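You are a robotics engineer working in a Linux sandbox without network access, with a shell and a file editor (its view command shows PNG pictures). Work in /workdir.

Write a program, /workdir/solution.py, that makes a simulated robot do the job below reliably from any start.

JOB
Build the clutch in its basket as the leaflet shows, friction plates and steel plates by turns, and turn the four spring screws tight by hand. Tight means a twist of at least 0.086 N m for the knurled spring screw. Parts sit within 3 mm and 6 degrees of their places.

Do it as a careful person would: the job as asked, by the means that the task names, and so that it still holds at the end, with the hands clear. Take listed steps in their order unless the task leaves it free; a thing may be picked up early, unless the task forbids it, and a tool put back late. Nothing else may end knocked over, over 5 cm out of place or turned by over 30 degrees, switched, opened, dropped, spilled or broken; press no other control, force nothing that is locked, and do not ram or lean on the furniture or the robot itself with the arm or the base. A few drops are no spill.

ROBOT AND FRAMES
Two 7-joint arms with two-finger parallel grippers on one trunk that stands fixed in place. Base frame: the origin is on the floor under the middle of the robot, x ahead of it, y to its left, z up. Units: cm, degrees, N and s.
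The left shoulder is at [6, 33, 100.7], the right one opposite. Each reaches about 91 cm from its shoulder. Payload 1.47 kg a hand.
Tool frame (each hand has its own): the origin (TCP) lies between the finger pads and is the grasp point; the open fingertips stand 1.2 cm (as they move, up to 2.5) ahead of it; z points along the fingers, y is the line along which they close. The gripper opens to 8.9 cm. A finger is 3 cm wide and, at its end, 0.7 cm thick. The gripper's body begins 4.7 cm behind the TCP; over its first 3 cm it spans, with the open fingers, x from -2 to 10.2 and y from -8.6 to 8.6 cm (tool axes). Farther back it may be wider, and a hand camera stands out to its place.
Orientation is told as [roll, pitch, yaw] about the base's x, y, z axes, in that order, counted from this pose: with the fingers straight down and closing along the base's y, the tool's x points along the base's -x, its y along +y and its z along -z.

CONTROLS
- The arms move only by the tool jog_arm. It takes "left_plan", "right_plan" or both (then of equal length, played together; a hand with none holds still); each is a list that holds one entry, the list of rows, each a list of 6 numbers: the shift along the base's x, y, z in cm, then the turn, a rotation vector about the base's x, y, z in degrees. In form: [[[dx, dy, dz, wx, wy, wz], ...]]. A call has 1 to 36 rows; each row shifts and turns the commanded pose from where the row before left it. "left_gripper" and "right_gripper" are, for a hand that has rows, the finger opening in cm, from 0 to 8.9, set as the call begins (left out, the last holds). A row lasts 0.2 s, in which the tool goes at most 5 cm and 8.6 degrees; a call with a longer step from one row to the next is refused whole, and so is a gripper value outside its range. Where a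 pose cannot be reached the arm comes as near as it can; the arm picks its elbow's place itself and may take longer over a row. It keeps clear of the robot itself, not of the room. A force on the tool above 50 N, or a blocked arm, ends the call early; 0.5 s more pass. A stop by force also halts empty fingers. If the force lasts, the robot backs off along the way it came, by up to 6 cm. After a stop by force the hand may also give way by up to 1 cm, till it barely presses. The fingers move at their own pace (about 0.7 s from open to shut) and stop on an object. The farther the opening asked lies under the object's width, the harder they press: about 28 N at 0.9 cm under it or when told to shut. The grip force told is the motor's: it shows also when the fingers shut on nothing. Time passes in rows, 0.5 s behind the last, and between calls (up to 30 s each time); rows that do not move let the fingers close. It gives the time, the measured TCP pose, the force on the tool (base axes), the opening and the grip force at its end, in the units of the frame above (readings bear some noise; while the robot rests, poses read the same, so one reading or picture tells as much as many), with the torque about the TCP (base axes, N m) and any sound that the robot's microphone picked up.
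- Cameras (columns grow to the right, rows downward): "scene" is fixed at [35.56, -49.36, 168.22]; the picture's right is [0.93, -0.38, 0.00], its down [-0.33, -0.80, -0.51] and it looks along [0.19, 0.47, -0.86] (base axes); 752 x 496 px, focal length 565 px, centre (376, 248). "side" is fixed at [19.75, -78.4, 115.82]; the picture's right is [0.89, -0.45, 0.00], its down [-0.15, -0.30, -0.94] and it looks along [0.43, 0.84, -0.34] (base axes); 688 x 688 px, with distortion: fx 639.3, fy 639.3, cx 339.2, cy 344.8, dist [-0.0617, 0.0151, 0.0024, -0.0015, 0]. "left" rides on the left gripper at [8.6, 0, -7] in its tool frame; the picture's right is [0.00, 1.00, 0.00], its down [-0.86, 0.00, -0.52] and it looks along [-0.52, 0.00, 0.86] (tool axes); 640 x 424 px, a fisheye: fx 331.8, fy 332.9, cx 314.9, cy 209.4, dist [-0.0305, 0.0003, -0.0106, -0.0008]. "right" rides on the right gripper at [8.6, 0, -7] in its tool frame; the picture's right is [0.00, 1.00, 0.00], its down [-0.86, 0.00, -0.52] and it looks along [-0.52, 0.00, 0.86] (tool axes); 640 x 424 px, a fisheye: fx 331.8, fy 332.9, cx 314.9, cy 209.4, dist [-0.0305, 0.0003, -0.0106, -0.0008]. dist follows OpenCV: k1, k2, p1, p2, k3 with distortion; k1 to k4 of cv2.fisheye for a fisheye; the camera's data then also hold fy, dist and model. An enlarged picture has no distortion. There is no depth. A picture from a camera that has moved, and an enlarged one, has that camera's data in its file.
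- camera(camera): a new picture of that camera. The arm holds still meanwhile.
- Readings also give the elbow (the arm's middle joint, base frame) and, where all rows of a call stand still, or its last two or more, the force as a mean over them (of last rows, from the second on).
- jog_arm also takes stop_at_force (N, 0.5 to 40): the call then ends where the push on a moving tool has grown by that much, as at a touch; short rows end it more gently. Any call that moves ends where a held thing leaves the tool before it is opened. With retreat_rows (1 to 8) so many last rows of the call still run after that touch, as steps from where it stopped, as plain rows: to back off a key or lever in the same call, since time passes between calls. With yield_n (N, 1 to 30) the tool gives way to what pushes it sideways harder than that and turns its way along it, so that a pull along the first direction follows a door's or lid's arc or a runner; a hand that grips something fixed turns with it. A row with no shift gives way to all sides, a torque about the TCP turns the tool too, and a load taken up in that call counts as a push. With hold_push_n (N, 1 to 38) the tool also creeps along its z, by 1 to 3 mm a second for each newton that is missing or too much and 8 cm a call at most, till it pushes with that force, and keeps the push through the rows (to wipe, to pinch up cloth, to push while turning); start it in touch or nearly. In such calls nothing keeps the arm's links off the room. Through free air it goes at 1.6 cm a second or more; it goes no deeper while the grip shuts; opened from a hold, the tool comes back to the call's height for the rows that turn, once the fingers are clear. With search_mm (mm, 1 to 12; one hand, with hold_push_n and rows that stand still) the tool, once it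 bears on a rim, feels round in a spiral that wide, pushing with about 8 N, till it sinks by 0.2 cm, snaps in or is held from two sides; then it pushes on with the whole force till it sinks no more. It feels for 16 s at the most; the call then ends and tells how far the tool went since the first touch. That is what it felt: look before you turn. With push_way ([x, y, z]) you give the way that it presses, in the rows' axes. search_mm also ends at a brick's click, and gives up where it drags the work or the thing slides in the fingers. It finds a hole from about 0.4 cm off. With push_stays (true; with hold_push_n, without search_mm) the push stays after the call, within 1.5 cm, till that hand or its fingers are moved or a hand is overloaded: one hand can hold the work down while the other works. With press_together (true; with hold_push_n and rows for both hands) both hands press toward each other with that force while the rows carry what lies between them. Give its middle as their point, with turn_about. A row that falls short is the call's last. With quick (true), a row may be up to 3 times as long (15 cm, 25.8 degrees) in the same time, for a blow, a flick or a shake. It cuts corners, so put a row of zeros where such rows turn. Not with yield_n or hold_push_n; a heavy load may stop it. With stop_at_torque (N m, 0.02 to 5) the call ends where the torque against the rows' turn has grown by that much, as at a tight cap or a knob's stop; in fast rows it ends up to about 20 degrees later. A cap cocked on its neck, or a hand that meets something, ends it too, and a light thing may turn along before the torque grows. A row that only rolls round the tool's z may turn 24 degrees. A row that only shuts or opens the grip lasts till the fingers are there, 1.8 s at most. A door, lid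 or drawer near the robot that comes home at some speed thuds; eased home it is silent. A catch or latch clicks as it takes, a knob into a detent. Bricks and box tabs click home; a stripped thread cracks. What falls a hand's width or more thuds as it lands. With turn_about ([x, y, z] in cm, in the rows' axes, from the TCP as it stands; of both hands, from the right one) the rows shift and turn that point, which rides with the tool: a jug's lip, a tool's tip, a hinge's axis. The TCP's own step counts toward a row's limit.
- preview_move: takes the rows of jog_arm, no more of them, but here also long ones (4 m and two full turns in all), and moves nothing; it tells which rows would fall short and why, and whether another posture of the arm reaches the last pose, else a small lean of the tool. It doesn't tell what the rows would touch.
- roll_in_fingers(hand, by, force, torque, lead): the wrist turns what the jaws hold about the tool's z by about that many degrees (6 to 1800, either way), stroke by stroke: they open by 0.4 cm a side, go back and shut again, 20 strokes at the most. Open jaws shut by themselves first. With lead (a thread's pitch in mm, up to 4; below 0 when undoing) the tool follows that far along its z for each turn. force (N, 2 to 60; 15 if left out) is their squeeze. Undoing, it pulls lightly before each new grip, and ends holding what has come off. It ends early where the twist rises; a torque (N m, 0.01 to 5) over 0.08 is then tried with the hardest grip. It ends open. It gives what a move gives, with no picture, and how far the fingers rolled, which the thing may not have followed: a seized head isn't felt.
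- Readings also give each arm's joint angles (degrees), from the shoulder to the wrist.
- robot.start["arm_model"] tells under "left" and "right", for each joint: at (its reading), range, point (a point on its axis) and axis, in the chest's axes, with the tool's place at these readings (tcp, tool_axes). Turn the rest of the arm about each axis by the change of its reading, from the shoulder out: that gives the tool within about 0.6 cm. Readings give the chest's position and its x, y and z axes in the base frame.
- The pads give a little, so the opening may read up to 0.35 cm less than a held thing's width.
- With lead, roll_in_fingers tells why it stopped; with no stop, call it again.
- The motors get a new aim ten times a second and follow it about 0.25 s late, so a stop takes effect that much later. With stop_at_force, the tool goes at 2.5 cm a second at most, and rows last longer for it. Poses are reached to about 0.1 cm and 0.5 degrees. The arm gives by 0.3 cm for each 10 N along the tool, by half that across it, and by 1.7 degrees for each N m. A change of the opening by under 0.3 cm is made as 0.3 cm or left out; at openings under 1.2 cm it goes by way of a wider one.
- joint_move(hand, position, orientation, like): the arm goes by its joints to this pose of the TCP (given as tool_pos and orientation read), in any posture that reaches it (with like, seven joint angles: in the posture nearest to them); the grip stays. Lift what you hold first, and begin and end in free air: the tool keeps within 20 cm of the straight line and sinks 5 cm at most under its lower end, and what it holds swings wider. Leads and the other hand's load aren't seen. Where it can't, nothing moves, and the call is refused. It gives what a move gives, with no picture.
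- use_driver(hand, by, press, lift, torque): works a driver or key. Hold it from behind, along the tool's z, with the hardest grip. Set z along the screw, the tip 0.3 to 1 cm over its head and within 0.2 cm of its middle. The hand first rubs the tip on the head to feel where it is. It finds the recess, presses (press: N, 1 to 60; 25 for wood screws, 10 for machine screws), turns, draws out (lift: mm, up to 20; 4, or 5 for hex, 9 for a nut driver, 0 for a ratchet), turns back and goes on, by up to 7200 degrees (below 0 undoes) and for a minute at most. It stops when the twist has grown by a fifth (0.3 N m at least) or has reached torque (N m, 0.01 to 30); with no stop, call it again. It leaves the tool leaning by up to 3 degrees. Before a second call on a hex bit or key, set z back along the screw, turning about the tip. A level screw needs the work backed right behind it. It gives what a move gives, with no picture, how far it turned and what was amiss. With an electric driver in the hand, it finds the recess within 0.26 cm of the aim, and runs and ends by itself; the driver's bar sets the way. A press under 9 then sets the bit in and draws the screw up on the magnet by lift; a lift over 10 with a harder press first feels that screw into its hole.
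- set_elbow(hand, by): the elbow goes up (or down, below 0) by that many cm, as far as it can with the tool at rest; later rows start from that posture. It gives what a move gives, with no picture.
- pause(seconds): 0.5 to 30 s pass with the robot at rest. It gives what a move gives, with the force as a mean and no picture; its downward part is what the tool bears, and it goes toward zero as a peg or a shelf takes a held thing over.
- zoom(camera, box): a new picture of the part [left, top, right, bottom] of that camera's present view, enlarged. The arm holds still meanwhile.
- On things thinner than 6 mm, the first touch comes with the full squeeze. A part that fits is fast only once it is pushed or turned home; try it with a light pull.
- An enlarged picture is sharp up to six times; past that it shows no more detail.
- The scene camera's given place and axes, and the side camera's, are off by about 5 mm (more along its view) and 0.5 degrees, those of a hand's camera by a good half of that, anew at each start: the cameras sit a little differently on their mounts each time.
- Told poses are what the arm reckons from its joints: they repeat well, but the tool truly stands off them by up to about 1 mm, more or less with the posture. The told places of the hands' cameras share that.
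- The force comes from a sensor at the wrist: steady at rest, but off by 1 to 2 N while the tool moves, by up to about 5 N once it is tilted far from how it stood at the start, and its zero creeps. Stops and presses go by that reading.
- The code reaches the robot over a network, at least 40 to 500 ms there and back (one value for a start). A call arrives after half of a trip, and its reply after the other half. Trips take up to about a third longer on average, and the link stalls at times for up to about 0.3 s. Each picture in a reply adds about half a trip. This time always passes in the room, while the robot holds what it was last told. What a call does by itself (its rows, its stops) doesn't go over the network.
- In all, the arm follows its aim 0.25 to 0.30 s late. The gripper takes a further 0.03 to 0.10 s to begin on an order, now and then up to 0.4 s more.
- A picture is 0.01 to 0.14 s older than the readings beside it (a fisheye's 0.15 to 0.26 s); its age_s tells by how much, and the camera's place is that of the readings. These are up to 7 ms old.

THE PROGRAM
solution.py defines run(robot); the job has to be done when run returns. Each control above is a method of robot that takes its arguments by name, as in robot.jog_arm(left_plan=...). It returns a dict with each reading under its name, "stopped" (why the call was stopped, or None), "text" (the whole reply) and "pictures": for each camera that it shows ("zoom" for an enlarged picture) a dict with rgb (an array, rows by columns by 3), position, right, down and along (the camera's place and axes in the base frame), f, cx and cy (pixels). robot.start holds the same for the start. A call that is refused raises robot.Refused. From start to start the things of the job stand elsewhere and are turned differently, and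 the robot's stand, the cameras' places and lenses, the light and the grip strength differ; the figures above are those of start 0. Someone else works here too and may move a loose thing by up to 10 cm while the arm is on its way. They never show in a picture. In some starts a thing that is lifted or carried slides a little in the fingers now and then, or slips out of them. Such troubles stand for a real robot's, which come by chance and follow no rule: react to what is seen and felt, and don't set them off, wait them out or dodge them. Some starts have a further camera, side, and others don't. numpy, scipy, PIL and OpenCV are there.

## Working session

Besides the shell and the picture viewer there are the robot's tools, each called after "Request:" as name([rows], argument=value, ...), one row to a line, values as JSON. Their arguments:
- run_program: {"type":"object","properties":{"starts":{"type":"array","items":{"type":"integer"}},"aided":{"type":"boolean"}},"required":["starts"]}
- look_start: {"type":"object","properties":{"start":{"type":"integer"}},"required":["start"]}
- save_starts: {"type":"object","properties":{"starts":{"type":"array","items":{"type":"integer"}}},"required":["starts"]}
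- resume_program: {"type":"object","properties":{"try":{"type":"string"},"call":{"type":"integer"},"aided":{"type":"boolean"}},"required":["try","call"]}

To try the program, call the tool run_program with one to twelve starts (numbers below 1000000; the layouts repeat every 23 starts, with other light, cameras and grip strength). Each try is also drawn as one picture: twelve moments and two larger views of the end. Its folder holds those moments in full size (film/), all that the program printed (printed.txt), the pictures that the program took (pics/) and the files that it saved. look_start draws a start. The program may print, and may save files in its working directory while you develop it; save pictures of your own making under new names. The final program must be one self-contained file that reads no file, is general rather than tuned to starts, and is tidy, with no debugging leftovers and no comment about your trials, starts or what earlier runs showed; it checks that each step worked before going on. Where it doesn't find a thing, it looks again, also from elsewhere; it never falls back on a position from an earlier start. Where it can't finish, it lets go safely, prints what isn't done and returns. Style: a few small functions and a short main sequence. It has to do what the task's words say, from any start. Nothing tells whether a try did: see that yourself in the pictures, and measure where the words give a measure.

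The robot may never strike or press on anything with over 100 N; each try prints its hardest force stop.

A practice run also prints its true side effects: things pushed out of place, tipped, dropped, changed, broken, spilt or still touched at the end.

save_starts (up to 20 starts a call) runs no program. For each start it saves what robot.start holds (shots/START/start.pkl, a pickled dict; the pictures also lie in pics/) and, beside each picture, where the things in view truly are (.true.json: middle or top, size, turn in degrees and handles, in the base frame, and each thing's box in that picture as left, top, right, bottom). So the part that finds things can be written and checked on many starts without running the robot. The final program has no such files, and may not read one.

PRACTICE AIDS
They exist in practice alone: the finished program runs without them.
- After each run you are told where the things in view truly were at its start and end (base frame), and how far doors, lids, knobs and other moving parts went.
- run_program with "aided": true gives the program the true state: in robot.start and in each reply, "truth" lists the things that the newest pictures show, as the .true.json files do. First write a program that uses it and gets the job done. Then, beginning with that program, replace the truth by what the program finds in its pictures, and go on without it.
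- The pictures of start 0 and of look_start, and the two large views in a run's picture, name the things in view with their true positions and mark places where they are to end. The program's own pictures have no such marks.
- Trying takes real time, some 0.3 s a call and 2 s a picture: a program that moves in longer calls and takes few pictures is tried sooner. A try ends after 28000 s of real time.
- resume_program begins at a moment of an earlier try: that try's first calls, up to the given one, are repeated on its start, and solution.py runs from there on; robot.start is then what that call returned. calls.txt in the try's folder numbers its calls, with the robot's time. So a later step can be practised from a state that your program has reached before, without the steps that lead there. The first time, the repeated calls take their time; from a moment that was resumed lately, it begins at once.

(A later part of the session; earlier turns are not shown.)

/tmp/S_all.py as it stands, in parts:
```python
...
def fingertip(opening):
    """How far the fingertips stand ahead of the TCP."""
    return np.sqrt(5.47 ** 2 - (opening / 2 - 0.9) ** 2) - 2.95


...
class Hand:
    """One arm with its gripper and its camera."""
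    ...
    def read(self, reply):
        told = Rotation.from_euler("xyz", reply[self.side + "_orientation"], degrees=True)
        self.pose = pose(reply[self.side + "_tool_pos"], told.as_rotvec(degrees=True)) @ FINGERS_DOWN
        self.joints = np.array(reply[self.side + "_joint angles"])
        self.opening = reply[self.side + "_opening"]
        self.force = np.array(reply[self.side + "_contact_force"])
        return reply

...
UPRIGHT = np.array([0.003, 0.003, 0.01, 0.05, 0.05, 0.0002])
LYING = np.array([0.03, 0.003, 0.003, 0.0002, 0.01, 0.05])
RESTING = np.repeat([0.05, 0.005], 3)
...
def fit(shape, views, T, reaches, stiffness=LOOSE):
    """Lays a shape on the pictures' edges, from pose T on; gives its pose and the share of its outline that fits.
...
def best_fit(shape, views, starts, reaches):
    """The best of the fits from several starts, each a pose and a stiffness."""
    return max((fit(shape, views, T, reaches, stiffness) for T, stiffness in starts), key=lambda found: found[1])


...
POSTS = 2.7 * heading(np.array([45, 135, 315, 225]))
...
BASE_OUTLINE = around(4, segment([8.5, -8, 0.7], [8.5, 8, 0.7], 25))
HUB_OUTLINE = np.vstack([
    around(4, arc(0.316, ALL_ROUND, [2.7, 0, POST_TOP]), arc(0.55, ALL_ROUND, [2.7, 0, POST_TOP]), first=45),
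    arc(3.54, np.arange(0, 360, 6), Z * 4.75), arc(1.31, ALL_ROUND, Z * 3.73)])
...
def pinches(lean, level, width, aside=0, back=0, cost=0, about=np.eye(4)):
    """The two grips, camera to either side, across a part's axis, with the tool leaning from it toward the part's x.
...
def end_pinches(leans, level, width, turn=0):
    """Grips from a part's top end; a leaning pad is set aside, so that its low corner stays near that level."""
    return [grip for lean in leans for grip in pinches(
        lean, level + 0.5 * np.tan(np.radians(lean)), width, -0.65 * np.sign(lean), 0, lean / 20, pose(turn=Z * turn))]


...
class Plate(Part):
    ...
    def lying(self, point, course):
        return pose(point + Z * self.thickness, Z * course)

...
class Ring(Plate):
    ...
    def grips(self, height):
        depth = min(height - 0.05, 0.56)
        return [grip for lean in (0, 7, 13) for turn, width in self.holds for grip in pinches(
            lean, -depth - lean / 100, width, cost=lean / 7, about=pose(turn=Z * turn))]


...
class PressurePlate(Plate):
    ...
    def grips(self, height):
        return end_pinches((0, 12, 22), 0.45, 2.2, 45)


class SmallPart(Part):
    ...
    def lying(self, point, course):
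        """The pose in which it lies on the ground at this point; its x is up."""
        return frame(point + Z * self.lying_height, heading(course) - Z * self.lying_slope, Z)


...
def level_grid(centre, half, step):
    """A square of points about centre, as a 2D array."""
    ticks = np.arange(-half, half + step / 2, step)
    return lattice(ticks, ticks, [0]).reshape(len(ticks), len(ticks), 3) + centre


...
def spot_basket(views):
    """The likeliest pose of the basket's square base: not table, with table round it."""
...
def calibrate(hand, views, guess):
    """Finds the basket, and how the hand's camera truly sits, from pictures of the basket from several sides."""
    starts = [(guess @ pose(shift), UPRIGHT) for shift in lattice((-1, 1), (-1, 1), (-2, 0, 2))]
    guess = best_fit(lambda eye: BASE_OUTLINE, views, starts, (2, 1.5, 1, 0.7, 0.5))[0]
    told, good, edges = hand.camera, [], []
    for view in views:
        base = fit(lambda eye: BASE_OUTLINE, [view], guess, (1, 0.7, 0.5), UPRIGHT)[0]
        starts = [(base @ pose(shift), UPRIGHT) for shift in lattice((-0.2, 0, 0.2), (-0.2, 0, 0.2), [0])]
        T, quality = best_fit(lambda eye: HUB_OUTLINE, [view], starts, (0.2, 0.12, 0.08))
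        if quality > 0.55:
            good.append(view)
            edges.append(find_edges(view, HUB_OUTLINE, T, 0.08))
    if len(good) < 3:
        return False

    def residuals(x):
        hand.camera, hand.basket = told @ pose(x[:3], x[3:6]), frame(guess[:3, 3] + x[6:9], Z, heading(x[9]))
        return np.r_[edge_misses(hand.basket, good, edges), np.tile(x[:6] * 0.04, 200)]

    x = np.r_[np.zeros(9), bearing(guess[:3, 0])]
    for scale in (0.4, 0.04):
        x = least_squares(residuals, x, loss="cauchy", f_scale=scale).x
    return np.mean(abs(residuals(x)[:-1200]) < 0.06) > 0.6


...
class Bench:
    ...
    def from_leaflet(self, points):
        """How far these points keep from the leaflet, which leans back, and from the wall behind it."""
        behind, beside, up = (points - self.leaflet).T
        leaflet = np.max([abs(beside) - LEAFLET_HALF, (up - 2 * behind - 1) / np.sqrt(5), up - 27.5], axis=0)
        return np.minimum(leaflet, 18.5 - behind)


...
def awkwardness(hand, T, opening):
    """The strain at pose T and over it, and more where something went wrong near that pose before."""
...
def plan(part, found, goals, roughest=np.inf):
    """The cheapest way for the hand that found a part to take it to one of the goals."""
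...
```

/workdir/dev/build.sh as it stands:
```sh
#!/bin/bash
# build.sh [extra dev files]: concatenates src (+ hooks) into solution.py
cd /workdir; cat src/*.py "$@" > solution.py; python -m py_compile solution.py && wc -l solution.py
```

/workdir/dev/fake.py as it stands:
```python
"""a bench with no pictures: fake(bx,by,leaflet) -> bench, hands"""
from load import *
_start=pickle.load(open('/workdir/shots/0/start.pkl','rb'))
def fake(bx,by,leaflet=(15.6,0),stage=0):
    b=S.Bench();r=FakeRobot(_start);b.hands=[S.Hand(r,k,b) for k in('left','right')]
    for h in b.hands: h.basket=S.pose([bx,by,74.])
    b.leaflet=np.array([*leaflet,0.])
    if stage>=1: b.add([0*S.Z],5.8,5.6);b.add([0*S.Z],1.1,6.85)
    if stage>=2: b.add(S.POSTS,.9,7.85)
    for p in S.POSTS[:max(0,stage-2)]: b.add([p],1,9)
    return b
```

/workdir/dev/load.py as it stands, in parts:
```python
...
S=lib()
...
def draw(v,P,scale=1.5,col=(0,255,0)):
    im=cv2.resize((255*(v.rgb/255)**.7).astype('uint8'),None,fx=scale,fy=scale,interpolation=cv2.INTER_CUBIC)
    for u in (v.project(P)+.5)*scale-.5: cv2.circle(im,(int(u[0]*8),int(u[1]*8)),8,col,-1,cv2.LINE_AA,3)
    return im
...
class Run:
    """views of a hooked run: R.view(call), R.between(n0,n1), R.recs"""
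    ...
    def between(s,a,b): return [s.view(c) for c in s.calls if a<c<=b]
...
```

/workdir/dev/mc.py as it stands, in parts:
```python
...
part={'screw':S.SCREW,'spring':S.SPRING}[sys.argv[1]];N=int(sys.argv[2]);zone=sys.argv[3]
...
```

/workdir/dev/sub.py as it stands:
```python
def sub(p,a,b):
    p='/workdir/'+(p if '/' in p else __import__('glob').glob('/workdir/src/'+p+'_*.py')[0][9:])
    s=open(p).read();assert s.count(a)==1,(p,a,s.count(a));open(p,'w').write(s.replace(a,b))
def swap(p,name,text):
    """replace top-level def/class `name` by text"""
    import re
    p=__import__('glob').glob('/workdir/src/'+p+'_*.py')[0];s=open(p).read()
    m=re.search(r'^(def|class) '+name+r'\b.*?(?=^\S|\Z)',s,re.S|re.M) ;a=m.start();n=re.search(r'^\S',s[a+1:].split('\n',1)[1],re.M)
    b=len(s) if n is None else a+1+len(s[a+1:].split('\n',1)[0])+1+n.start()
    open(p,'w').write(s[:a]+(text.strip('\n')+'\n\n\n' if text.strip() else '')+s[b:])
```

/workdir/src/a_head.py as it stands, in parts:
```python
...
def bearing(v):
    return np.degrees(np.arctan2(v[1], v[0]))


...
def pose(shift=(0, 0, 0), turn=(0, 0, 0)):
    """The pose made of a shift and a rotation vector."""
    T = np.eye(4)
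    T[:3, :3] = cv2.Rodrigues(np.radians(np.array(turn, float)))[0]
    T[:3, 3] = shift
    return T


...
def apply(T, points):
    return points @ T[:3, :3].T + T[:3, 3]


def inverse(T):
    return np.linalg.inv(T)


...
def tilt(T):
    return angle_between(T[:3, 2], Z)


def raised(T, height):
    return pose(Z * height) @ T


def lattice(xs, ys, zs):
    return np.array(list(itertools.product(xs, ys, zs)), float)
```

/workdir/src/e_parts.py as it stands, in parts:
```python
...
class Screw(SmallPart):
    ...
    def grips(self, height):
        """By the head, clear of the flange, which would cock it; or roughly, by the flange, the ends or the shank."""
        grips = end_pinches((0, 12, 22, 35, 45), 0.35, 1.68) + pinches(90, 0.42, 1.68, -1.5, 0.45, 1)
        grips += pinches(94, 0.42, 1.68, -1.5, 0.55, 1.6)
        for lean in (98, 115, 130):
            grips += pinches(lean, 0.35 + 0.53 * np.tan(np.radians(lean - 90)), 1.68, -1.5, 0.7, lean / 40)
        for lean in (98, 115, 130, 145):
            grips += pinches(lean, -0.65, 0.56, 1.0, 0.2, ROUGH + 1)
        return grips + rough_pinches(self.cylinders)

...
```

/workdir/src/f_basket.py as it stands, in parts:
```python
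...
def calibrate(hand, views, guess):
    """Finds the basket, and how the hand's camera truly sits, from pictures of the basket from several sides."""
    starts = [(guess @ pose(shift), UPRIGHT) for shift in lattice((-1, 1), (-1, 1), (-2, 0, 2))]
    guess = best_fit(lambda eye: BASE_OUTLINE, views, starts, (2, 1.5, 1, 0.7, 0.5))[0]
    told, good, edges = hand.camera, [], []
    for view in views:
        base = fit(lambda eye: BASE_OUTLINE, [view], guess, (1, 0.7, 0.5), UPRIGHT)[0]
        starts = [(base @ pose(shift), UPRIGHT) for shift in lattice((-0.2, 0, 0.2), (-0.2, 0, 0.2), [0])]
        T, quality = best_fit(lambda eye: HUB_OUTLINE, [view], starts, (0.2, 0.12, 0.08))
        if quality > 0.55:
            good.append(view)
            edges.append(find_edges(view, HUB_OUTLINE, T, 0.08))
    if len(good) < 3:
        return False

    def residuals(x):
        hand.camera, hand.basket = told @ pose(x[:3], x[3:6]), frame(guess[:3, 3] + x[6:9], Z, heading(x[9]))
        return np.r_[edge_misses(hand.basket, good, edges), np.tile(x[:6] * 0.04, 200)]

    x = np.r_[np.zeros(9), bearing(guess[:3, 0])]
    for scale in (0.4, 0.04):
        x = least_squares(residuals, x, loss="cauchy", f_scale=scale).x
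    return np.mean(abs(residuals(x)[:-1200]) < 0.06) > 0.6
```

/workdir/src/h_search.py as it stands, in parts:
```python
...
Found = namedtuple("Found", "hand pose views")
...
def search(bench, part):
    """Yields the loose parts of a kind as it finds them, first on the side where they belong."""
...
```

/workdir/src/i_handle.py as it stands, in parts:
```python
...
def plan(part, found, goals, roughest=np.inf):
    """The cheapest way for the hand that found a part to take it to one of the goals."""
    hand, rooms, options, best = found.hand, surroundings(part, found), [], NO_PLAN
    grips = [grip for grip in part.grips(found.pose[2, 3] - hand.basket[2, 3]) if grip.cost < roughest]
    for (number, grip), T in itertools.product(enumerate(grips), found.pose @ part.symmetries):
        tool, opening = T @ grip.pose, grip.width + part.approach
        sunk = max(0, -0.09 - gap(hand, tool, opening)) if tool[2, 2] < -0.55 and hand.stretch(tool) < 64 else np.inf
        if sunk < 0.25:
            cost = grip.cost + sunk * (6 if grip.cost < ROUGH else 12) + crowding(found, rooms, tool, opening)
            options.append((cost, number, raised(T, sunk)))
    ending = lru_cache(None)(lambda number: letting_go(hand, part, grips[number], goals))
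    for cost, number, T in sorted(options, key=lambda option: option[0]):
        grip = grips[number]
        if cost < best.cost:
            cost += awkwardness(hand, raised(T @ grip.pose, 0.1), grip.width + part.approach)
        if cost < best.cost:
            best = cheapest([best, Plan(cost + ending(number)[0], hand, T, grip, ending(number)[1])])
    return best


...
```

```bash
cd /workdir; cp -r runs/037_start47 runs/037_start57 keep/runs/; rm -rf keep/runs/028_start22 keep/runs/033_start45; cut -c1-200 runs/037_start47/log.txt; echo; awk -F'[][ ]' '$2>470 && $2<600' runs/037_start57/log.txt | cut -c1-200 | head -70
```

```text
[15 47s] calibrate left False 5 [59.2 14.2 73.5] [ 8.51 -0.08 -6.89] [0.85 0.76 0.52 0.51 0.5  0.5  0.48 0.45 0.45 0.43]
[27 80s] calibrate left False 10 [59.2 14.2 73.5] [ 8.51 -0.08 -6.89] [0.88 0.78 0.72 0.56 0.54 0.53 0.52 0.52 0.52 0.5 ]
[39 115s] calibrate left False 15 [59.2 14.2 73.5] [ 8.51 -0.08 -6.89] [0.86 0.78 0.75 0.73 0.55 0.53 0.52 0.51 0.51 0.51]

[474 1332s] inspect r screw q0.78 s1.00 [ 57.95 -30.62  75.05] tilt 98 err [-0.05 -0.02  0.05] true tilt 99 2.0s
[474 1332s] plan r total 2.7 grip 1.0 crowd 0.0 w1.68 lean 90 goal [ 1.91 -1.91  8.5 ] 0.5s
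[476 1338s]   reach_for q0.83 s0.92 [ 57.95 -30.62  75.09] tilt 98 err [-0.05 -0.02  0.09] true tilt 99 out [0. 0. 0.]
[477 1344s]   lower off 0.08 F [ 0.2  0.1 -0.8] j [  3.  35.  -2. 102.   4.  52.  -4.]
[479 1348s]   carry from [ -1.23 -38.5    6.01] min [ -1.23 -38.5    6.01] max [ 3.98 -4.93 13.75] rows 22 first out 0
[483 1361s]   lower off 0.04 F [-0.4  3.4  3.9] j [ 73.  63. -22.  78. -76.  77. 137.]
[491 1376s] inspect r screw q0.74 s1.00 [60.91  7.02 82.2 ] tilt 1 err [ 0.01 -0.08 -0.  ] true tilt 0 1.8s
[496 1396s]   lower off 0.10 F [-0.2 -0.3  1.3] j [ 22.  33.   4.  92.  -3.  56. -18.]
[497 1456s]    roll_in_fingers ['fingers rolled: 1060.0', 'strokes: 7']
[498 1523s]    roll_in_fingers ['fingers rolled: 1080.0', 'strokes: 7']
[499 1543s]    roll_in_fingers ['fingers rolled: 17.0', 'strokes: 2', 'stopped: the twist at the wrist rose to the torque asked for']
[500 1554s]    roll_in_fingers ['fingers rolled: 1.0', 'strokes: 2', 'stopped: the twist at the wrist rose to the torque asked for']
[507 1567s] inspect l screw q0.79 s0.66 [60.9   7.12 81.54] tilt 0 err [-0.    0.02 -0.06] true tilt 0 1.5s
[512 1578s] inspect l spring q0.73 s0.44 [57.17  7.25 80.37] tilt 2 err [ 0.07  0.15 -0.33] true tilt 0 1.2s
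[515 1588s] candidates screw [[78.0, -18.0]]
[521 1599s] inspect r screw q0.76 s0.97 [ 78.01 -17.69  75.28] tilt 99 err [ 0.01 -0.09  0.28] true tilt 100 1.7s
[521 1599s] plan r total 4.7 grip 1.0 crowd 0.0 w1.68 lean 90 goal [-1.91 -1.91  8.5 ] 0.5s
[523 1605s]   reach_for q0.64 s1.00 [ 78.01 -17.69  75.52] tilt 99 err [ 0.01 -0.09  0.52] true tilt 100 out [0. 0. 0.]
[524 1610s]   lower off 0.08 F [ 0.1  0.6 -0.5] j [10. 62. -6. 58. 23. 52. 60.]
[526 1614s]   carry from [ 18.27 -25.86   7.24] min [ -1.6  -25.86   7.24] max [18.27 -2.38 19.74] rows 31 first out 0
[530 1628s]    jog_arm ["stopped in row 13 (right hand): the force on the tool changed by as much as was asked; the commanded pose now lies on the row's line, as far along as the tool got"]
[531 1630s]    jog_arm ["stopped in row 3 (right hand): the force on the tool changed by as much as was asked; the commanded pose now lies on the row's line, as far along as the tool got"]
[531 1630s]   lower off 0.48 F [0.5 1.4 0.8] j [   5.   61.   12.   77.   76.   88. -137.]
[532 1633s]    jog_arm ['the right tool went since the first touch: [-0.07, 0.16, -0.4]', 'stopped in row 5 (right hand): the held thing left the tool; the commanded pose is now the measured one']
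[533 1634s]    jog_arm ['heard: thud']
[539 1646s] inspect r screw q0.57 s0.00 ('NONE at', array([57.11,  7.04, 82.62])) 0.9s
[547 1667s] inspect l screw q0.52 s0.00 ('NONE at', array([57.08,  7.15, 82.44])) 1.8s
[551 1679s] candidates screw []
[554 1683s] candidates screw []
[556 1687s] candidates screw []
[559 1692s] candidates screw []
[564 1703s] candidates screw []
[564 1703s] candidates screw []
[568 1715s] candidates screw []
[570 1718s] candidates screw []
[573 1724s] candidates screw []
[575 1729s] candidates screw []
[581 1741s] candidates screw []
[581 1741s] candidates screw []
[581 1741s] choose TROUBLE no screw is to be seen where it can be gripped
[587 1752s] inspect l screw q0.53 s0.00 ('NONE at', array([57.08,  7.15, 82.44])) 1.9s
[592 1768s] inspect r screw q0.54 s0.00 ('NONE at', array([57.11,  7.04, 82.62])) 0.9s
[595 1774s] candidates screw []
[598 1778s] candidates screw []
```

```bash
cd /workdir; cat > /tmp/a.py <<'E'
import glob,re,numpy as np,collections
E=collections.defaultdict(list);out=collections.Counter()
for d in sorted(glob.glob('runs/03[347]_start*')+glob.glob('runs/028_start*')):
    L=open(d+'/log.txt').read().split('\n');last=None
    for i,l in enumerate(L):
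        m=re.search(r'inspect (.) (screw|spring) q([\d.]+) s[\d.]+ \[([^\]]*)\] tilt (\d+) err \[([^\]]*)\] true tilt (\d+)',l)
        if m:
            p=np.array(m[4].split(),float);e=np.array(m[6].split(),float)
            if p[2]<77: E[m[2],'lying' if 60<int(m[7])<120 else 'up'].append([*e,*p,d[5:],l[:12]])
        m=re.search(r'reach_for q[\d.]+ s[\d.]+ \[([^\]]*)\] tilt (\d+) err \[([^\]]*)\] true tilt (\d+)',l)
        if m and 90<int(m[2])<110 and 90<int(m[4])<110: E['reach','lying'].append([*np.array(m[3].split(),float),*np.array(m[1].split(),float),d[5:],l[:12]])
        if 'first touch' in l: print(d[5:],l[l.find('first touch')+12:][:110])
for k,v in E.items():
    a=np.array([x[:6] for x in v],float);print(k,len(a),'z err pct',np.percentile(a[:,2],[0,2,10,50,90,98,100]).round(2),'xy',np.percentile(np.hypot(a[:,0],a[:,1]),[50,90,98,100]).round(2))
    if k[1]=='lying':
        for x in sorted(v,key=lambda x:-x[2])[:4]: print('    ',np.round(x[:6],2),x[6:])
E
python /tmp/a.py
cat > /tmp/b.py <<'E'
from load import *
R=Run('keep/runs/037_start47')
vs=R.between(0,15)
ims=[cv2.resize(v.rgb,(330,330)) for v in vs[:5]]
Image.fromarray(np.hstack(ims)).save('/tmp/o.png');print([v.rgb.shape for v in vs],R.H['left'].table_colour)
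E
dev/py /tmp/b.py
```

```text
028_start10  [-0.02, -0.16, -0.03]']
028_start10  [0.02, -0.08, -0.56]', 'stopped in row 5 (right hand): it sank and bears again, or is held from two sides; th
028_start11  [-0.06, -0.06, 0.01]']
028_start12  [0.03, -0.16, -0.54]', 'stopped in row 5 (right hand): it sank and bears again, or is held from two sides; th
028_start12  [0.28, -0.52, -0.81]', 'stopped in row 5 (right hand): it sank and bears again, or is held from two sides; th
028_start18  [0.02, -0.04, -0.49]', 'stopped in row 5 (right hand): it sank and bears again, or is held from two sides; th
028_start18  [0.09, -0.13, -0.58]', 'stopped in row 5 (right hand): it sank and bears again, or is held from two sides; th
028_start22  [-0.23, 0.29, -0.62]', 'stopped in row 5 (right hand): it sank and bears again, or is held from two sides; th
028_start22  [0.02, -0.06, -0.48]', 'stopped in row 5 (right hand): it sank and bears again, or is held from two sides; th
033_start24  [-0.07, 0.03, -0.56]', 'stopped in row 5 (right hand): it sank and bears again, or is held from two sides; th
033_start27  [0.07, -0.15, -0.61]', 'stopped in row 5 (right hand): it sank and bears again, or is held from two sides; th
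033_start36  [-0.09, -0.35, -0.65]', 'stopped in row 5 (right hand): it sank and bears again, or is held from two sides; t
033_start42  [0.01, 0.03, -0.56]', 'stopped in row 5 (right hand): it sank and bears again, or is held from two sides; the
034_start35  [0.0, -0.09, -0.55]', 'stopped in row 5 (right hand): it sank and bears again, or is held from two sides; the
034_start35  [-0.03, -0.04, -0.49]', 'stopped in row 5 (right hand): it sank and bears again, or is held from two sides; t
034_start45  [-0.01, 0.07, -0.05]']
034_start45  [0.11, -0.17, -0.01]']
034_start45  [0.02, 0.13, -0.55]', 'stopped in row 5 (right hand): it sank and bears again, or is held from two sides; the
037_start46  [-0.11, 0.03, -0.53]', 'stopped in row 5 (right hand): it sank and bears again, or is held from two sides; th
037_start46  [-0.02, -0.07, -0.53]', 'stopped in row 5 (right hand): it sank and bears again, or is held from two sides; t
037_start50  [0.0, -0.12, -0.59]', 'stopped in row 5 (right hand): it sank and bears again, or is held from two sides; the
037_start52  [-0.01, -0.04, -0.51]', 'stopped in row 5 (right hand): it sank and bears again, or is held from two sides; t
037_start53  [0.05, -0.11, -0.61]', 'stopped in row 5 (right hand): it sank and bears again, or is held from two sides; th
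037_start57  [-0.07, 0.16, -0.4]', 'stopped in row 5 (right hand): the held thing left the tool; the commanded pose is now
('spring', 'up') 168 z err pct [-0.17 -0.15 -0.09 -0.01  0.11  0.23  0.26] xy [0.06 0.14 0.21 0.29]
('screw', 'up') 49 z err pct [-0.16 -0.11 -0.07  0.01  0.17  0.25  0.25] xy [0.06 0.13 0.15 0.18]
('screw', 'lying') 206 z err pct [-0.28 -0.23 -0.14 -0.    0.09  0.22  0.35] xy [0.08 0.2  0.27 0.31]
     [ 6.000e-02  8.000e-02  3.500e-01  5.656e+01 -5.022e+01  7.535e+01] ['028_start10', '[396 1176s] ']
     [ 1.000e-02 -9.000e-02  2.800e-01  7.801e+01 -1.769e+01  7.528e+01] ['037_start57', '[521 1599s] ']
     [ 6.000e-02  1.300e-01  2.600e-01  5.666e+01 -4.997e+01  7.526e+01] ['028_start10', '[455 1498s] ']
     [ 2.000e-02  1.400e-01  2.300e-01  7.862e+01 -3.606e+01  7.523e+01] ['028_start10', '[438 1450s] ']
('reach', 'lying') 175 z err pct [-0.17 -0.12 -0.07  0.02  0.18  0.26  0.52] xy [0.08 0.15 0.23 0.31]
     [ 1.000e-02 -9.000e-02  5.200e-01  7.801e+01 -1.769e+01  7.552e+01] ['037_start57', '[523 1605s] ']
     [ 6.000e-02  8.000e-02  3.500e-01  5.656e+01 -5.022e+01  7.535e+01] ['028_start10', '[398 1182s] ']
     [ 6.000e-02  1.300e-01  2.600e-01  5.666e+01 -4.997e+01  7.526e+01] ['028_start10', '[457 1504s] ']
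     [ 1.000e-02  2.000e-02  2.600e-01  5.761e+01 -1.828e+01  7.526e+01] ['034_start30', '[457 1379s] ']
[(640, 640, 3), (640, 640, 3), (640, 640, 3), (640, 640, 3), (640, 640, 3)] [ 66.  87. 110.]
```

View /tmp/o.png

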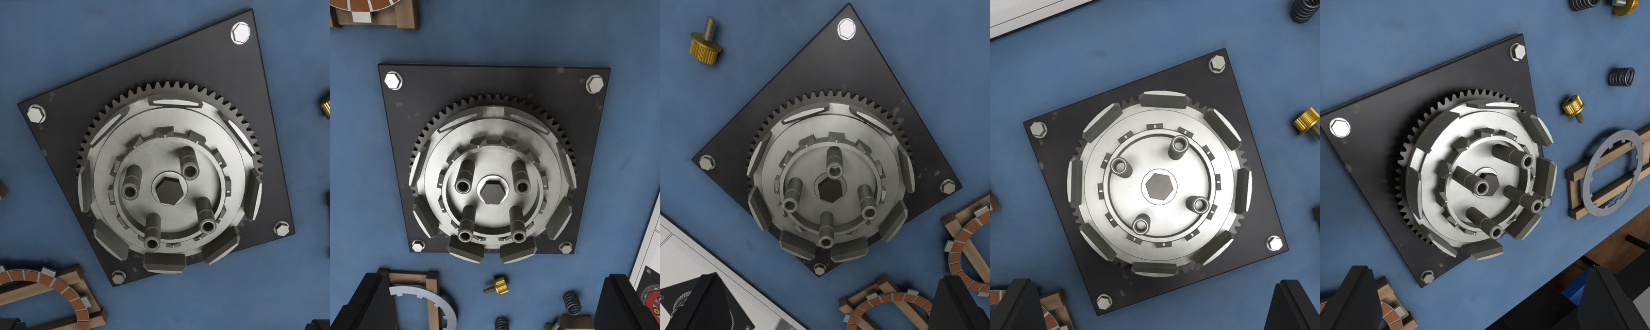

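```bash
cd /workdir; cat > /tmp/b.py <<'E'
from load import *
from S_ import *
E
cat > /tmp/b.py <<'E'
from load import *
globals().update({k:v for k,v in S.__dict__.items() if not k.startswith('__')})
R=Run('keep/runs/037_start47')
h=R.H['left'];vs=R.between(0,15);guess=h.basket;print(guess[:3,3],bearing(guess[:3,0]))
starts = [(guess @ pose(shift), UPRIGHT) for shift in lattice((-1, 1), (-1, 1), (-2, 0, 2))]
g,q = best_fit(lambda eye: BASE_OUTLINE, vs, starts, (2, 1.5, 1, 0.7, 0.5));print('all',g[:3,3],bearing(g[:3,0]),tilt(g),q)
ims=[]
for view in vs:
    base,qb = fit(lambda eye: BASE_OUTLINE, [view], g, (1, 0.7, 0.5), UPRIGHT)
    st = [(base @ pose(shift), UPRIGHT) for shift in lattice((-0.2, 0, 0.2), (-0.2, 0, 0.2), [0])]
    T, quality = best_fit(lambda eye: HUB_OUTLINE, [view], st, (0.2, 0.12, 0.08))
    print(base[:3,3],round(bearing(base[:3,0]),1),round(qb,2),T[:3,3],round(bearing(T[:3,0]),1),round(quality,2))
    ims.append(draw(view,np.vstack([apply(base,BASE_OUTLINE[:,:3]),apply(base,HUB_OUTLINE[:,:3])]),1))
Image.fromarray(np.hstack([ims[0],ims[2],ims[4]])).save('/tmp/o.png')
E
dev/py /tmp/b.py
```

```text
[59.2 14.2 73.5] 0.0
all [58.52 13.92 73.39] -1.0682453763698931 8.636628519359025 0.524
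[58.41 14.06 73.05] -0.5 0.85 [58.32 14.24 73.4 ] -0.7 0.43
[58.74 13.47 73.31] -0.1 0.81 [58.97 13.66 73.56] -0.7 0.55
[59.35 14.48 73.03] -0.4 0.79 [59.17 14.26 73.29] -0.9 0.45
[58.55 13.95 73.03] -1.1 0.79 [58.8  14.25 73.07] 0.2 0.48
[58.48 13.93 73.71] -0.6 0.76 [58.73 13.77 73.66] 0.4 0.5
```

View /tmp/o.png

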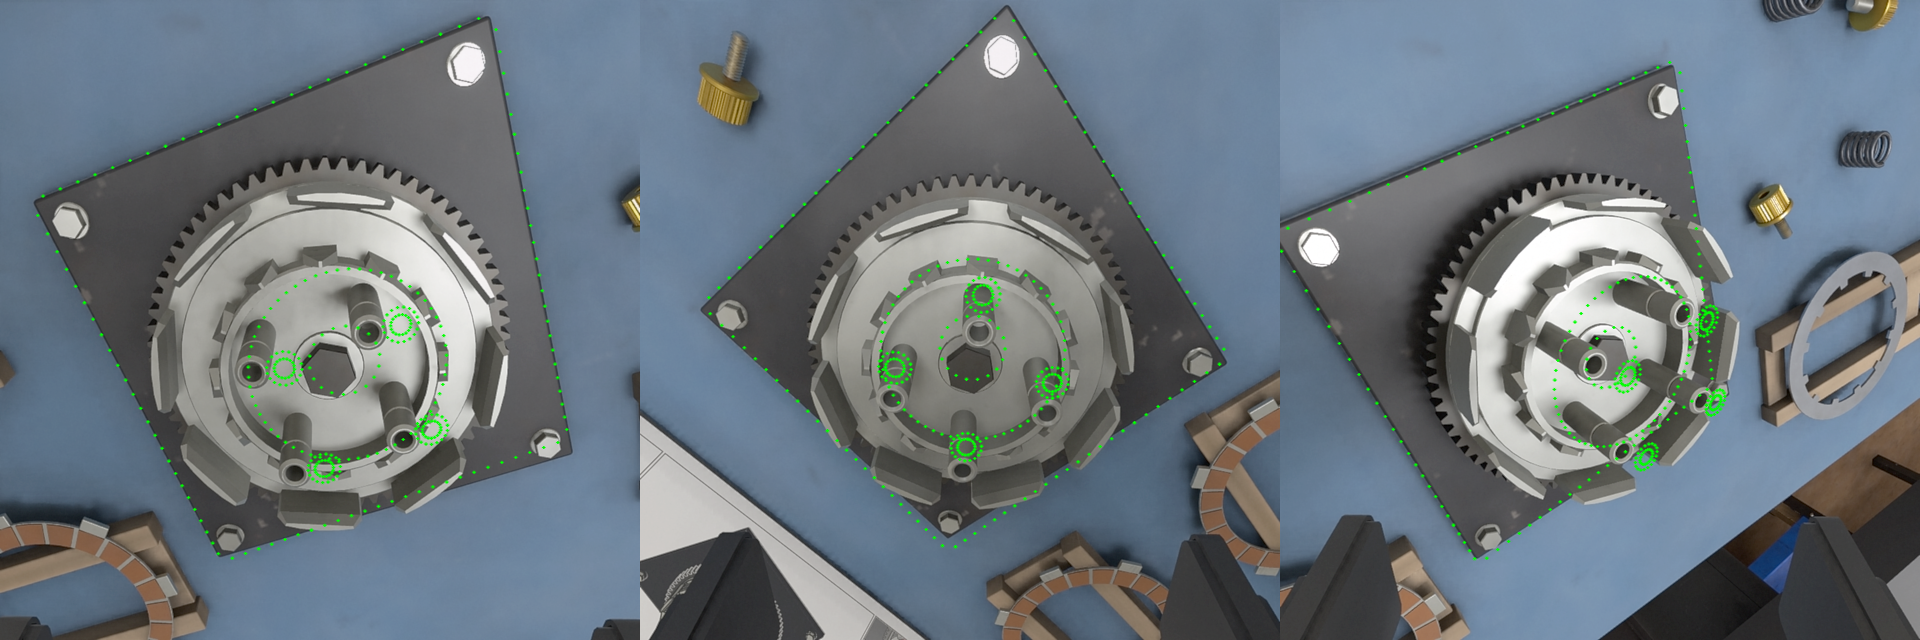

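```bash
cd /workdir; cat > /tmp/e.py <<'E'
from sub import *
sub('d','LYING = np','LEVEL = np.array([0.003, 0.003, 0.003, 1, 1, 0.0002])\nLYING = np')
sub('f','''    starts = [(guess @ pose(shift), UPRIGHT) for shift in lattice((-1, 1), (-1, 1), (-2, 0, 2))]
    guess = best_fit(lambda eye: BASE_OUTLINE, views, starts, (2, 1.5, 1, 0.7, 0.5))[0]''','''    starts = [(guess @ pose(shift), LEVEL) for shift in lattice((-1, 1), (-1, 1), (-2, 0, 2))] + [(guess, LEVEL)]
    guess = best_fit(lambda eye: BASE_OUTLINE, views, starts, (2, 1.5, 1, 0.7, 0.5))[0]''')
sub('f','''guess, (1, 0.7, 0.5), UPRIGHT)[0]
        starts = [(base @ pose(shift), UPRIGHT) for shift in lattice((-0.2, 0, 0.2), (-0.2, 0, 0.2), [0])]''','''guess, (1, 0.7, 0.5), LEVEL)[0]
        starts = [(base @ pose(shift), UPRIGHT) for shift in level_grid(0, 0.4, 0.2).reshape(-1, 3)]''')
E
dev/py /tmp/e.py; cat > dev/caltest.py <<'E'
from load import *
import re,time
Q=[];bf=S.best_fit
def spy(*a):
    r=bf(*a);Q.append(round(float(r[1]),2));return r
S.best_fit=spy
for d in sys.argv[1:]:
    R=Run(d);log=open(R.dir+'/log.txt').read()
    ends=[(int(m[1]),m[2]) for m in re.finditer(r'\[(\d+) \d+s\] calibrate (\w+)',log)]
    done={k:h.basket for k,h in R.H.items()}
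    R.H={k:S.Hand(R.robot,k,R.bench) for k in R.H};R.bench.hands=list(R.H.values())
    g=S.spot_basket([h.first_view for h in R.H.values()]);a=0
    for k in ('left','right'):
        e=[n for n,s in ends if s==k]
        if not e: continue
        vs=[v for v in R.between(a,e[0]) if v.hand.side==k and v.picture.get('model')!='fisheye'];a=e[-1]
        R.H[k].basket=g;Q.clear();t=time.time();ok=S.calibrate(R.H[k],vs,g)
        print(d[-11:],k[0],ok,R.H[k].basket[:3,3],'was',(done[k]-R.H[k].basket)[:3,3],Q,'%.0fs'%(time.time()-t),flush=True);g=R.H[k].basket
E
ls runs/034_start25/pics | wc -l; timeout 560 dev/py dev/caltest.py runs/037_start* runs/034_start*
```

```text
384
037_start46 l True [64.    4.   74.03] was [ 0.01 -0.   -0.05] [0.68, 0.82, 0.82, 0.81, 0.79, 0.9] 3s
037_start46 r True [64.08  3.92 73.96] was [ 0.    0.01 -0.02] [0.55, 0.8, 0.83, 0.82, 0.8, 0.85] 3s
037_start47 l True [59.   14.   73.94] was [ 0.2   0.2  -0.44] [0.44, 0.87, 0.82, 0.86, 0.81, 0.86] 3s
037_start48 l True [63.98 -0.98 74.03] was [ 0.   -0.01  0.  ] [0.72, 0.82, 0.83, 0.82, 0.83, 0.88] 3s
037_start48 r True [63.99 -1.04 74.01] was [-0.   -0.    0.01] [0.74, 0.84, 0.86, 0.81, 0.82, 0.87] 3s
037_start49 l True [63.98  3.96 73.99] was [ 0.01 -0.   -0.01] [0.65, 0.81, 0.82, 0.83, 0.81, 0.85] 3s
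037_start49 r True [64.    4.02 74.  ] was [ 0.   -0.   -0.01] [0.79, 0.85, 0.81, 0.84, 0.81, 0.85] 3s
037_start50 l True [63.95  8.95 73.91] was [-0. -0. -0.] [0.69, 0.85, 0.83, 0.83, 0.77, 0.88] 3s
037_start50 r True [64.02  9.03 73.98] was [-0.    0.    0.01] [0.64, 0.81, 0.85, 0.86, 0.78, 0.82] 3s
037_start51 l True [58.93  8.93 73.99] was [-0.01  0.01 -0.01] [0.56, 0.86, 0.86, 0.86, 0.75, 0.88] 3s
037_start51 r True [58.99  8.99 73.98] was [-0.   -0.01  0.  ] [0.64, 0.82, 0.83, 0.84, 0.79, 0.82] 3s
037_start52 l True [63.97 -0.99 73.98] was [ 0. -0.  0.] [0.79, 0.8, 0.81, 0.85, 0.82, 0.82] 3s
037_start52 r True [64.02 -0.99 73.92] was [-0.    0.   -0.01] [0.79, 0.83, 0.85, 0.82, 0.84, 0.86] 3s
037_start53 l True [43.97  8.97 74.01] was [-0.   -0.   -0.01] [0.74, 0.83, 0.85, 0.89, 0.82, 0.86] 3s
037_start53 r True [43.97  9.01 73.99] was [ 0.01 -0.    0.01] [0.68, 0.87, 0.85, 0.85, 0.82, 0.87] 3s
037_start54 l True [64.04 -1.02 73.91] was [ 0.  0. -0.] [0.63, 0.81, 0.88, 0.83, 0.79, 0.87] 3s
037_start54 r True [64.02 -1.05 73.96] was [ 0.    0.01 -0.01] [0.65, 0.83, 0.82, 0.85, 0.77, 0.84] 3s
037_start55 l True [64.02  4.03 73.97] was [-0.01 -0.01  0.02] [0.83, 0.83, 0.82, 0.84, 0.77, 0.87] 3s
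037_start55 r True [63.97  3.97 74.01] was [ 0.    0.   -0.02] [0.8, 0.85, 0.83, 0.84, 0.81, 0.86] 3s
037_start56 l True [64.    3.96 74.03] was [ 0.01 -0.    0.01] [0.88, 0.86, 0.79, 0.81, 0.77, 0.85] 3s
037_start56 r True [63.93  4.02 74.  ] was [-0.  0.  0.] [0.89, 0.83, 0.82, 0.86, 0.82, 0.86] 3s
037_start57 l True [58.98  9.06 73.94] was [ 0.   -0.    0.01] [0.75, 0.86, 0.88, 0.86, 0.79, 0.87] 3s
037_start57 r True [59.01  8.96 74.11] was [-0.   -0.    0.01] [0.6, 0.85, 0.82, 0.83, 0.78, 0.86] 3s
034_start25 l True [63.97 -1.03 74.01] was [-0. -0. -0.] [0.77, 0.77, 0.86, 0.86, 0.82, 0.88] 3s
034_start25 r True [64.02 -1.01 73.91] was [-0.    0.    0.01] [0.58, 0.84, 0.81, 0.82, 0.77, 0.82] 3s
034_start28 l True [59.    8.97 74.03] was [-0.   -0.01 -0.  ] [0.75, 0.83, 0.85, 0.85, 0.8, 0.86] 3s
034_start28 r True [58.92  9.04 74.17] was [-0.   -0.   -0.01] [0.64, 0.82, 0.82, 0.82, 0.79, 0.85] 3s
034_start29 l True [63.99 -1.03 74.03] was [-0.    0.    0.01] [0.88, 0.76, 0.85, 0.84, 0.82, 0.88] 3s
034_start29 r True [64.03 -0.92 73.99] was [ 0.   -0.   -0.01] [0.64, 0.82, 0.82, 0.84, 0.78, 0.84] 3s
034_start30 l True [44.01  8.96 74.  ] was [0.   0.   0.01] [0.75, 0.82, 0.85, 0.88, 0.82, 0.86] 3s
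034_start30 r True [43.99  8.99 74.  ] was [0. 0. 0.] [0.73, 0.9, 0.83, 0.83, 0.82, 0.89] 3s
034_start31 l True [64.   -1.03 74.06] was [-0.01  0.01  0.02] [0.89, 0.79, 0.84, 0.83, 0.82, 0.87] 3s
034_start31 r True [64.   -1.   73.97] was [0. 0. 0.] [0.47, 0.83, 0.82, 0.82, 0.82, 0.86] 3s
034_start32 l True [64.    4.   73.99] was [-0.   -0.    0.01] [0.68, 0.86, 0.83, 0.81, 0.84, 0.87] 3s
034_start32 r True [64.04  3.97 74.  ] was [ 0.   -0.   -0.01] [0.84, 0.87, 0.83, 0.84, 0.81, 0.85] 3s
034_start33 l True [63.99  3.97 74.  ] was [ 0. -0. -0.] [0.75, 0.82, 0.81, 0.83, 0.82, 0.88] 3s
034_start33 r True [64.11  3.98 74.02] was [-0.  0. -0.] [0.83, 0.87, 0.83, 0.86, 0.79, 0.84] 3s
034_start34 l True [58.98  8.98 73.96] was [ 0.01 -0.01 -0.01] [0.81, 0.83, 0.83, 0.87, 0.8, 0.86] 3s
034_start34 r True [59.05  9.02 74.04] was [-0.   -0.   -0.02] [0.71, 0.79, 0.81, 0.85, 0.77, 0.82] 3s
034_start35 l True [59.09 13.97 74.  ] was [ 0.   -0.01  0.01] [0.87, 0.88, 0.85, 0.88, 0.77, 0.86] 3s
034_start35 r True [58.99 14.   74.01] was [ 0.01  0.01 -0.02] [0.75, 0.79, 0.86, 0.87, 0.77, 0.86] 2s
034_start45 l True [59.05 13.99 73.99] was [-0.  0.  0.] [0.75, 0.86, 0.86, 0.82, 0.85, 0.86] 3s
034_start45 r True [58.89 14.11 73.94] was [ 0.    0.   -0.01] [0.82, 0.84, 0.84, 0.85, 0.82, 0.85] 3s
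```

```bash
cd /workdir; cat > /tmp/e.py <<'E'
from sub import *
sub('f','if quality > 0.55:','if quality > 0.65:')
sub('i','options.append((cost, number, raised(T, sunk)))','options.append((cost, number, T, raised(tool, sunk)))')
sub('i','''    for cost, number, T in sorted(options, key=lambda option: option[0]):
        grip = grips[number]
        if cost < best.cost:
            cost += awkwardness(hand, raised(T @ grip.pose, 0.1), grip.width + part.approach)''','''    for cost, number, T, tool in sorted(options, key=lambda option: option[0]):
        grip = grips[number]._replace(pose=inverse(T) @ tool)
        if cost < best.cost:
            cost += awkwardness(hand, raised(tool, 0.1), grip.width + part.approach)''')
E
dev/py /tmp/e.py; cat dev/mc.py; for z in far edge; do dev/py dev/mc.py screw 30 $z | tail -4 & done; wait
```

```text
"""mc.py PART N zone: share of lying parts with no plan"""
from fake import *
import time
part={'screw':S.SCREW,'spring':S.SPRING}[sys.argv[1]];N=int(sys.argv[2]);zone=sys.argv[3]
rng=np.random.default_rng(1)
S.surroundings=lambda p,f:(np.full((201,201),9.),)*2
bad=0;costs=[];t0=time.time()
for k in range(N):
    bx,by=rng.choice([59,64,64,54,44]),rng.choice([-1,4,9,14]);b=fake(bx,by,(15.6,rng.uniform(-2,0)),2)
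    if zone=='far': p=np.array([bx+rng.uniform(8,25),by-rng.uniform(25.5,42),74])
    if zone=='edge': p=np.array([bx+rng.uniform(14,25),by-21+b.leaflet[1]-rng.uniform(2.5,5),74])
    if zone=='foot': p=np.array([bx+rng.uniform(10,14.4),by+rng.uniform(-21,21),74])
    if zone=='base':
        while 1:
            q=rng.uniform(-8,8,2)
            if np.hypot(*q)>7.9 and np.hypot(*(abs(q)-7.3))>1.8: break
        p=np.array([bx+q[0],by+q[1],74.8])
    if zone=='red':
        while 1:
            q=rng.uniform(-5,5,2)
            if 2.2<np.hypot(*q)<4.8 and np.hypot(*(abs(q)-1.91))>1.9: break
        p=np.array([bx+q[0],by+q[1],79.6])
    course=rng.uniform(0,360);T=part.lying(p,course);best=S.NO_PLAN
    for h in b.hands[::-1]:
        if h is b.hands[0] and h.stretch(S.frame(p,-S.Z))>=64: continue
        goals=[(abs(t)/120,S.inverse(h.basket)@part.lying(np.array([52,h.shoulder[1]*.8,74]),t)) for t in range(-180,180,30)]
        best=S.cheapest([best,S.plan(part,S.Found(h,T,[]),goals)])
        if best.cost<9: break
    if best.hand is None: bad+=1;print('none',bx,by,p[:2],(p-[bx,by,0]-b.leaflet)[:2],round(course))
    else: costs.append(best.cost)
print(zone,bad,'of',N,np.percentile(costs,[25,50,75,95]),(time.time()-t0)/N)
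none 64 9 [ 86.28 -15.85] [  6.68 -23.87] 295
edge 1 of 30 [ 4.25  5.28  6.59 10.64] 1.5945962111155192
far 0 of 30 [1.9  2.53 4.31 5.99] 2.409490402539571
```

```bash
cd /workdir; cat > dev/mc2.py <<'E'
"""mc2.py N: direct plans for lying screws; cover of the chosen grip"""
from fake import *
part=S.SCREW;N=int(sys.argv[1]);rng=np.random.default_rng(2)
S.surroundings=lambda p,f:(np.full((201,201),9.),)*2
C=[];cov=[]
for k in range(N):
    bx,by=rng.choice([59,64,64,54,44]),rng.choice([-1,4,9,14]);b=fake(bx,by,(15.6,rng.uniform(-2,0)),2)
    while 1:
        p=np.array([bx+rng.uniform(0,23),by-rng.uniform(13,38),74])
        if b.from_leaflet((p-[bx,by,74])[None])[0]>3: break
    T=part.lying(p,rng.uniform(0,360));seat=S.pose(S.POSTS[k%4]+S.Z*8.5)
    best=S.plan(part,S.Found(b.hands[1],T,[]),[(0,t) for t in seat@part.symmetries],S.ROUGH);C.append(best.cost)
    if best.cost<6: cov.append(S.fingertip(1.68)-S.apply(S.inverse(best.grip.pose),S.Z*.75)[2])
C=np.array(C);print('easy',np.mean(C<6),'some',np.mean(C<99),'median',np.median(C),'cover',np.sort(cov).round(2))
E
dev/py dev/mc2.py 70; cat > /tmp/e.py <<'E'
from sub import *
sub('e','''        grips = end_pinches((0, 12, 22, 35, 45), 0.35, 1.68) + pinches(90, 0.42, 1.68, -1.5, 0.45, 1)
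        grips += pinches(94, 0.42, 1.68, -1.5, 0.55, 1.6)
''','''        grips = end_pinches((0, 12, 22, 35, 45), 0.35, 1.68)
        for lean, back, cost in ((90, 0.68, 1), (90, 0.55, 1.3), (94, 0.6, 1.7)):
            grips += pinches(lean, 0.42, 1.68, -1.5, back, cost)
''')
E
dev/py /tmp/e.py; dev/py dev/mc2.py 70
```

```text
easy 0.7285714285714285 some 0.7571428571428571 median 3.371396022847838 cover [0.22 0.22 0.22 0.37 0.45 0.45 0.45 0.45 0.45 0.45 0.45 0.45 0.45 0.45 0.45 0.45 0.45 0.45 0.45 0.45 0.45 0.45 0.45 0.45 0.45 0.45 0.45 0.45 0.45 0.45 0.45 0.45 0.45
 0.45 0.45 0.45 0.45 0.45 0.45 0.45 0.45 0.45 0.45 0.45 0.45 0.45 0.45 0.45 0.45 0.45 0.53]
easy 0.7285714285714285 some 0.7571428571428571 median 3.672319459651683 cover [0.38 0.38 0.38 0.55 0.55 0.55 0.55 0.55 0.55 0.55 0.55 0.55 0.55 0.55 0.55 0.55 0.55 0.55 0.55 0.55 0.55 0.55 0.55 0.55 0.55 0.55 0.55 0.55 0.55 0.55 0.55 0.55 0.55
 0.55 0.55 0.55 0.55 0.55 0.55 0.55 0.55 0.55 0.55 0.55 0.55 0.55 0.55 0.55 0.55 0.58 0.65]
```

```bash
cd /workdir; cat > /tmp/e.py <<'E'
from sub import *
sub('e','''        grips = end_pinches((0, 12, 22, 35, 45), 0.35, 1.68)
        for lean, back, cost in ((90, 0.68, 1), (90, 0.55, 1.3), (94, 0.6, 1.7)):
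            grips += pinches(lean, 0.42, 1.68, -1.5, back, cost)
''','''        grips = end_pinches((0, 12, 22, 35, 45), 0.35, 1.68) + pinches(90, 0.42, 1.68, -1.5, 0.57, 1)
        grips += pinches(94, 0.42, 1.68, -1.5, 0.62, 1.6)
''')
E
dev/py /tmp/e.py; dev/py dev/mc2.py 70; dev/py dev/summ.py 037 7 150 | grep -v "no screw is"; dev/build.sh dev/hook.py
```

```text
easy 0.7285714285714285 some 0.7571428571428571 median 3.4035643828480726 cover [0.38 0.38 0.38 0.56 0.56 0.56 0.56 0.56 0.56 0.56 0.56 0.56 0.56 0.56 0.56 0.56 0.56 0.56 0.56 0.56 0.56 0.56 0.56 0.56 0.56 0.56 0.56 0.56 0.56 0.56 0.56 0.56 0.56
 0.56 0.56 0.56 0.56 0.56 0.56 0.56 0.56 0.56 0.56 0.56 0.56 0.56 0.56 0.56 0.56 0.6  0.65]
== 037_start46 {'plan': 18, 'none': 14} [632 1965s] in
[469 1149s]   lower off 0.83 F [-0.9 -0.5  0.7] j [  8.  34.  10. 102.  -7.  52. -84.]
[504 1240s]   lower off 0.51 F [-2.3 -2.1  0.2] j [   9.   61.    4.   77.   88.   87. -137.]
[505 1242s]    jog_arm ['the right tool went since the first touch: [-0.11, 0.03, -0.53]', 'stopped in row 5 (right hand): it sank and bears again, or
[551 1481s] inspect r screw q0.68 s0.94 [64.09 -9.38 74.98] tilt 98 err [ 0.09 -0.18 -0.02] true tilt 99 1.8s
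[553 1488s]   reach_for q0.81 s0.92 [64.09 -9.38 74.98] tilt 98 err [ 0.09 -0.18 -0.02] true tilt 99 out [0. 0. 0.]
[608 1769s]   lower off 0.36 F [-1.9 -2.7  0.7] j [  -7.   62.   22.   79.   72.   79. -137.]
[609 1772s]    jog_arm ['the right tool went since the first touch: [-0.02, -0.07, -0.53]', 'stopped in row 5 (right hand): it sank and bears again, o
== 037_start47 {'plan': 0, 'none': 0} [39 115s] cali
[15 47s] calibrate left False 5 [59.2 14.2 73.5] [ 8.51 -0.08 -6.89] [0.85 0.76 0.52 0.51 0.5  0.5  0.48 0.45 0.45 0.43]
[27 80s] calibrate left False 10 [59.2 14.2 73.5] [ 8.51 -0.08 -6.89] [0.88 0.78 0.72 0.56 0.54 0.53 0.52 0.52 0.52 0.5 ]
[39 115s] calibrate left False 15 [59.2 14.2 73.5] [ 8.51 -0.08 -6.89] [0.86 0.78 0.75 0.73 0.55 0.53 0.52 0.51 0.51 0.51]
== 037_start48 {'plan': 16, 'none': 0} [517 1849s] in

== 037_start49 {'plan': 18, 'none': 11} [608 2088s] in
[489 1472s]    jog_arm ['stopped in row 4 (right hand): the held thing left the tool']
[489 1472s] swing TROUBLE the arm was stopped on its way
[489 1472s] place TROUBLE the arm was stopped on its way
== 037_start50 {'plan': 20, 'none': 4} [605 2043s] in
[402 1089s]   lower off 0.49 F [ 2.4 -2.2  0.1] j [  11.   63.    9.   73.   88.   80. -136.]
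[403 1092s]    jog_arm ['the right tool went since the first touch: [0.0, -0.12, -0.59]', 'stopped in row 5 (right hand): it sank and bears again, or 
[471 1410s]    jog_arm ['stopped in row 4 (right hand): the held thing left the tool']
[471 1410s] swing TROUBLE the arm was stopped on its way
[471 1410s] place TROUBLE the arm was stopped on its way
[547 1753s]    jog_arm ['stopped in row 14 (right hand): the held thing left the tool']
[547 1753s] swing TROUBLE the arm was stopped on its way
== 037_start51 {'plan': 17, 'none': 2} [560 2092s] in
[502 1772s] reach_for TROUBLE the screw has been moved
== 037_start52 {'plan': 16, 'none': 0} [520 1850s] in
[500 1660s]   lower off 0.37 F [ 0.1 -1.3 -0.9] j [ -11.   64.   21.   80.   73.   86. -139.]
[501 1664s]    jog_arm ['the right tool went since the first touch: [-0.01, -0.04, -0.51]', 'stopped in row 5 (right hand): it sank and bears again, o
== 037_start53 {'plan': 14, 'none': 0} [511 1772s] in
[394 1057s]   lower off 0.51 F [-3.3  0.6  2.1] j [  11.   49.   13.  101.   76.   87. -148.]
[395 1061s]    jog_arm ['the right tool went since the first touch: [0.05, -0.11, -0.61]', 'stopped in row 5 (right hand): it sank and bears again, or
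== 037_start54 {'plan': 16, 'none': 0} [528 1881s] in
[159 382s]   lower off 2.53 F [-0.5 -0.2  0.3] j [28. 47.  4. 71. -4. 60. 13.]
== 037_start55 {'plan': 16, 'none': 0} [527 1773s] in
[25 74s]   swing miss r [ 0.03  0.01  0.15 -0.13 -0.35 -0.12] [ 49.  31. -20.  91.  15.  46. 101.]
== 037_start56 {'plan': 18, 'none': 0} [536 1990s] in

== 037_start57 {'plan': 17, 'none': 24} [1029 2705s] c
[231 491s] reach_for TROUBLE the spring has been moved
[523 1605s]   reach_for q0.64 s1.00 [ 78.01 -17.69  75.52] tilt 99 err [ 0.01 -0.09  0.52] true tilt 100 out [0. 0. 0.]
[531 1630s]   lower off 0.48 F [0.5 1.4 0.8] j [   5.   61.   12.   77.   76.   88. -137.]
[532 1633s]    jog_arm ['the right tool went since the first touch: [-0.07, 0.16, -0.4]', 'stopped in row 5 (right hand): the held thing left the tool
[533 1634s]    jog_arm ['heard: thud']
1365 solution.py
```

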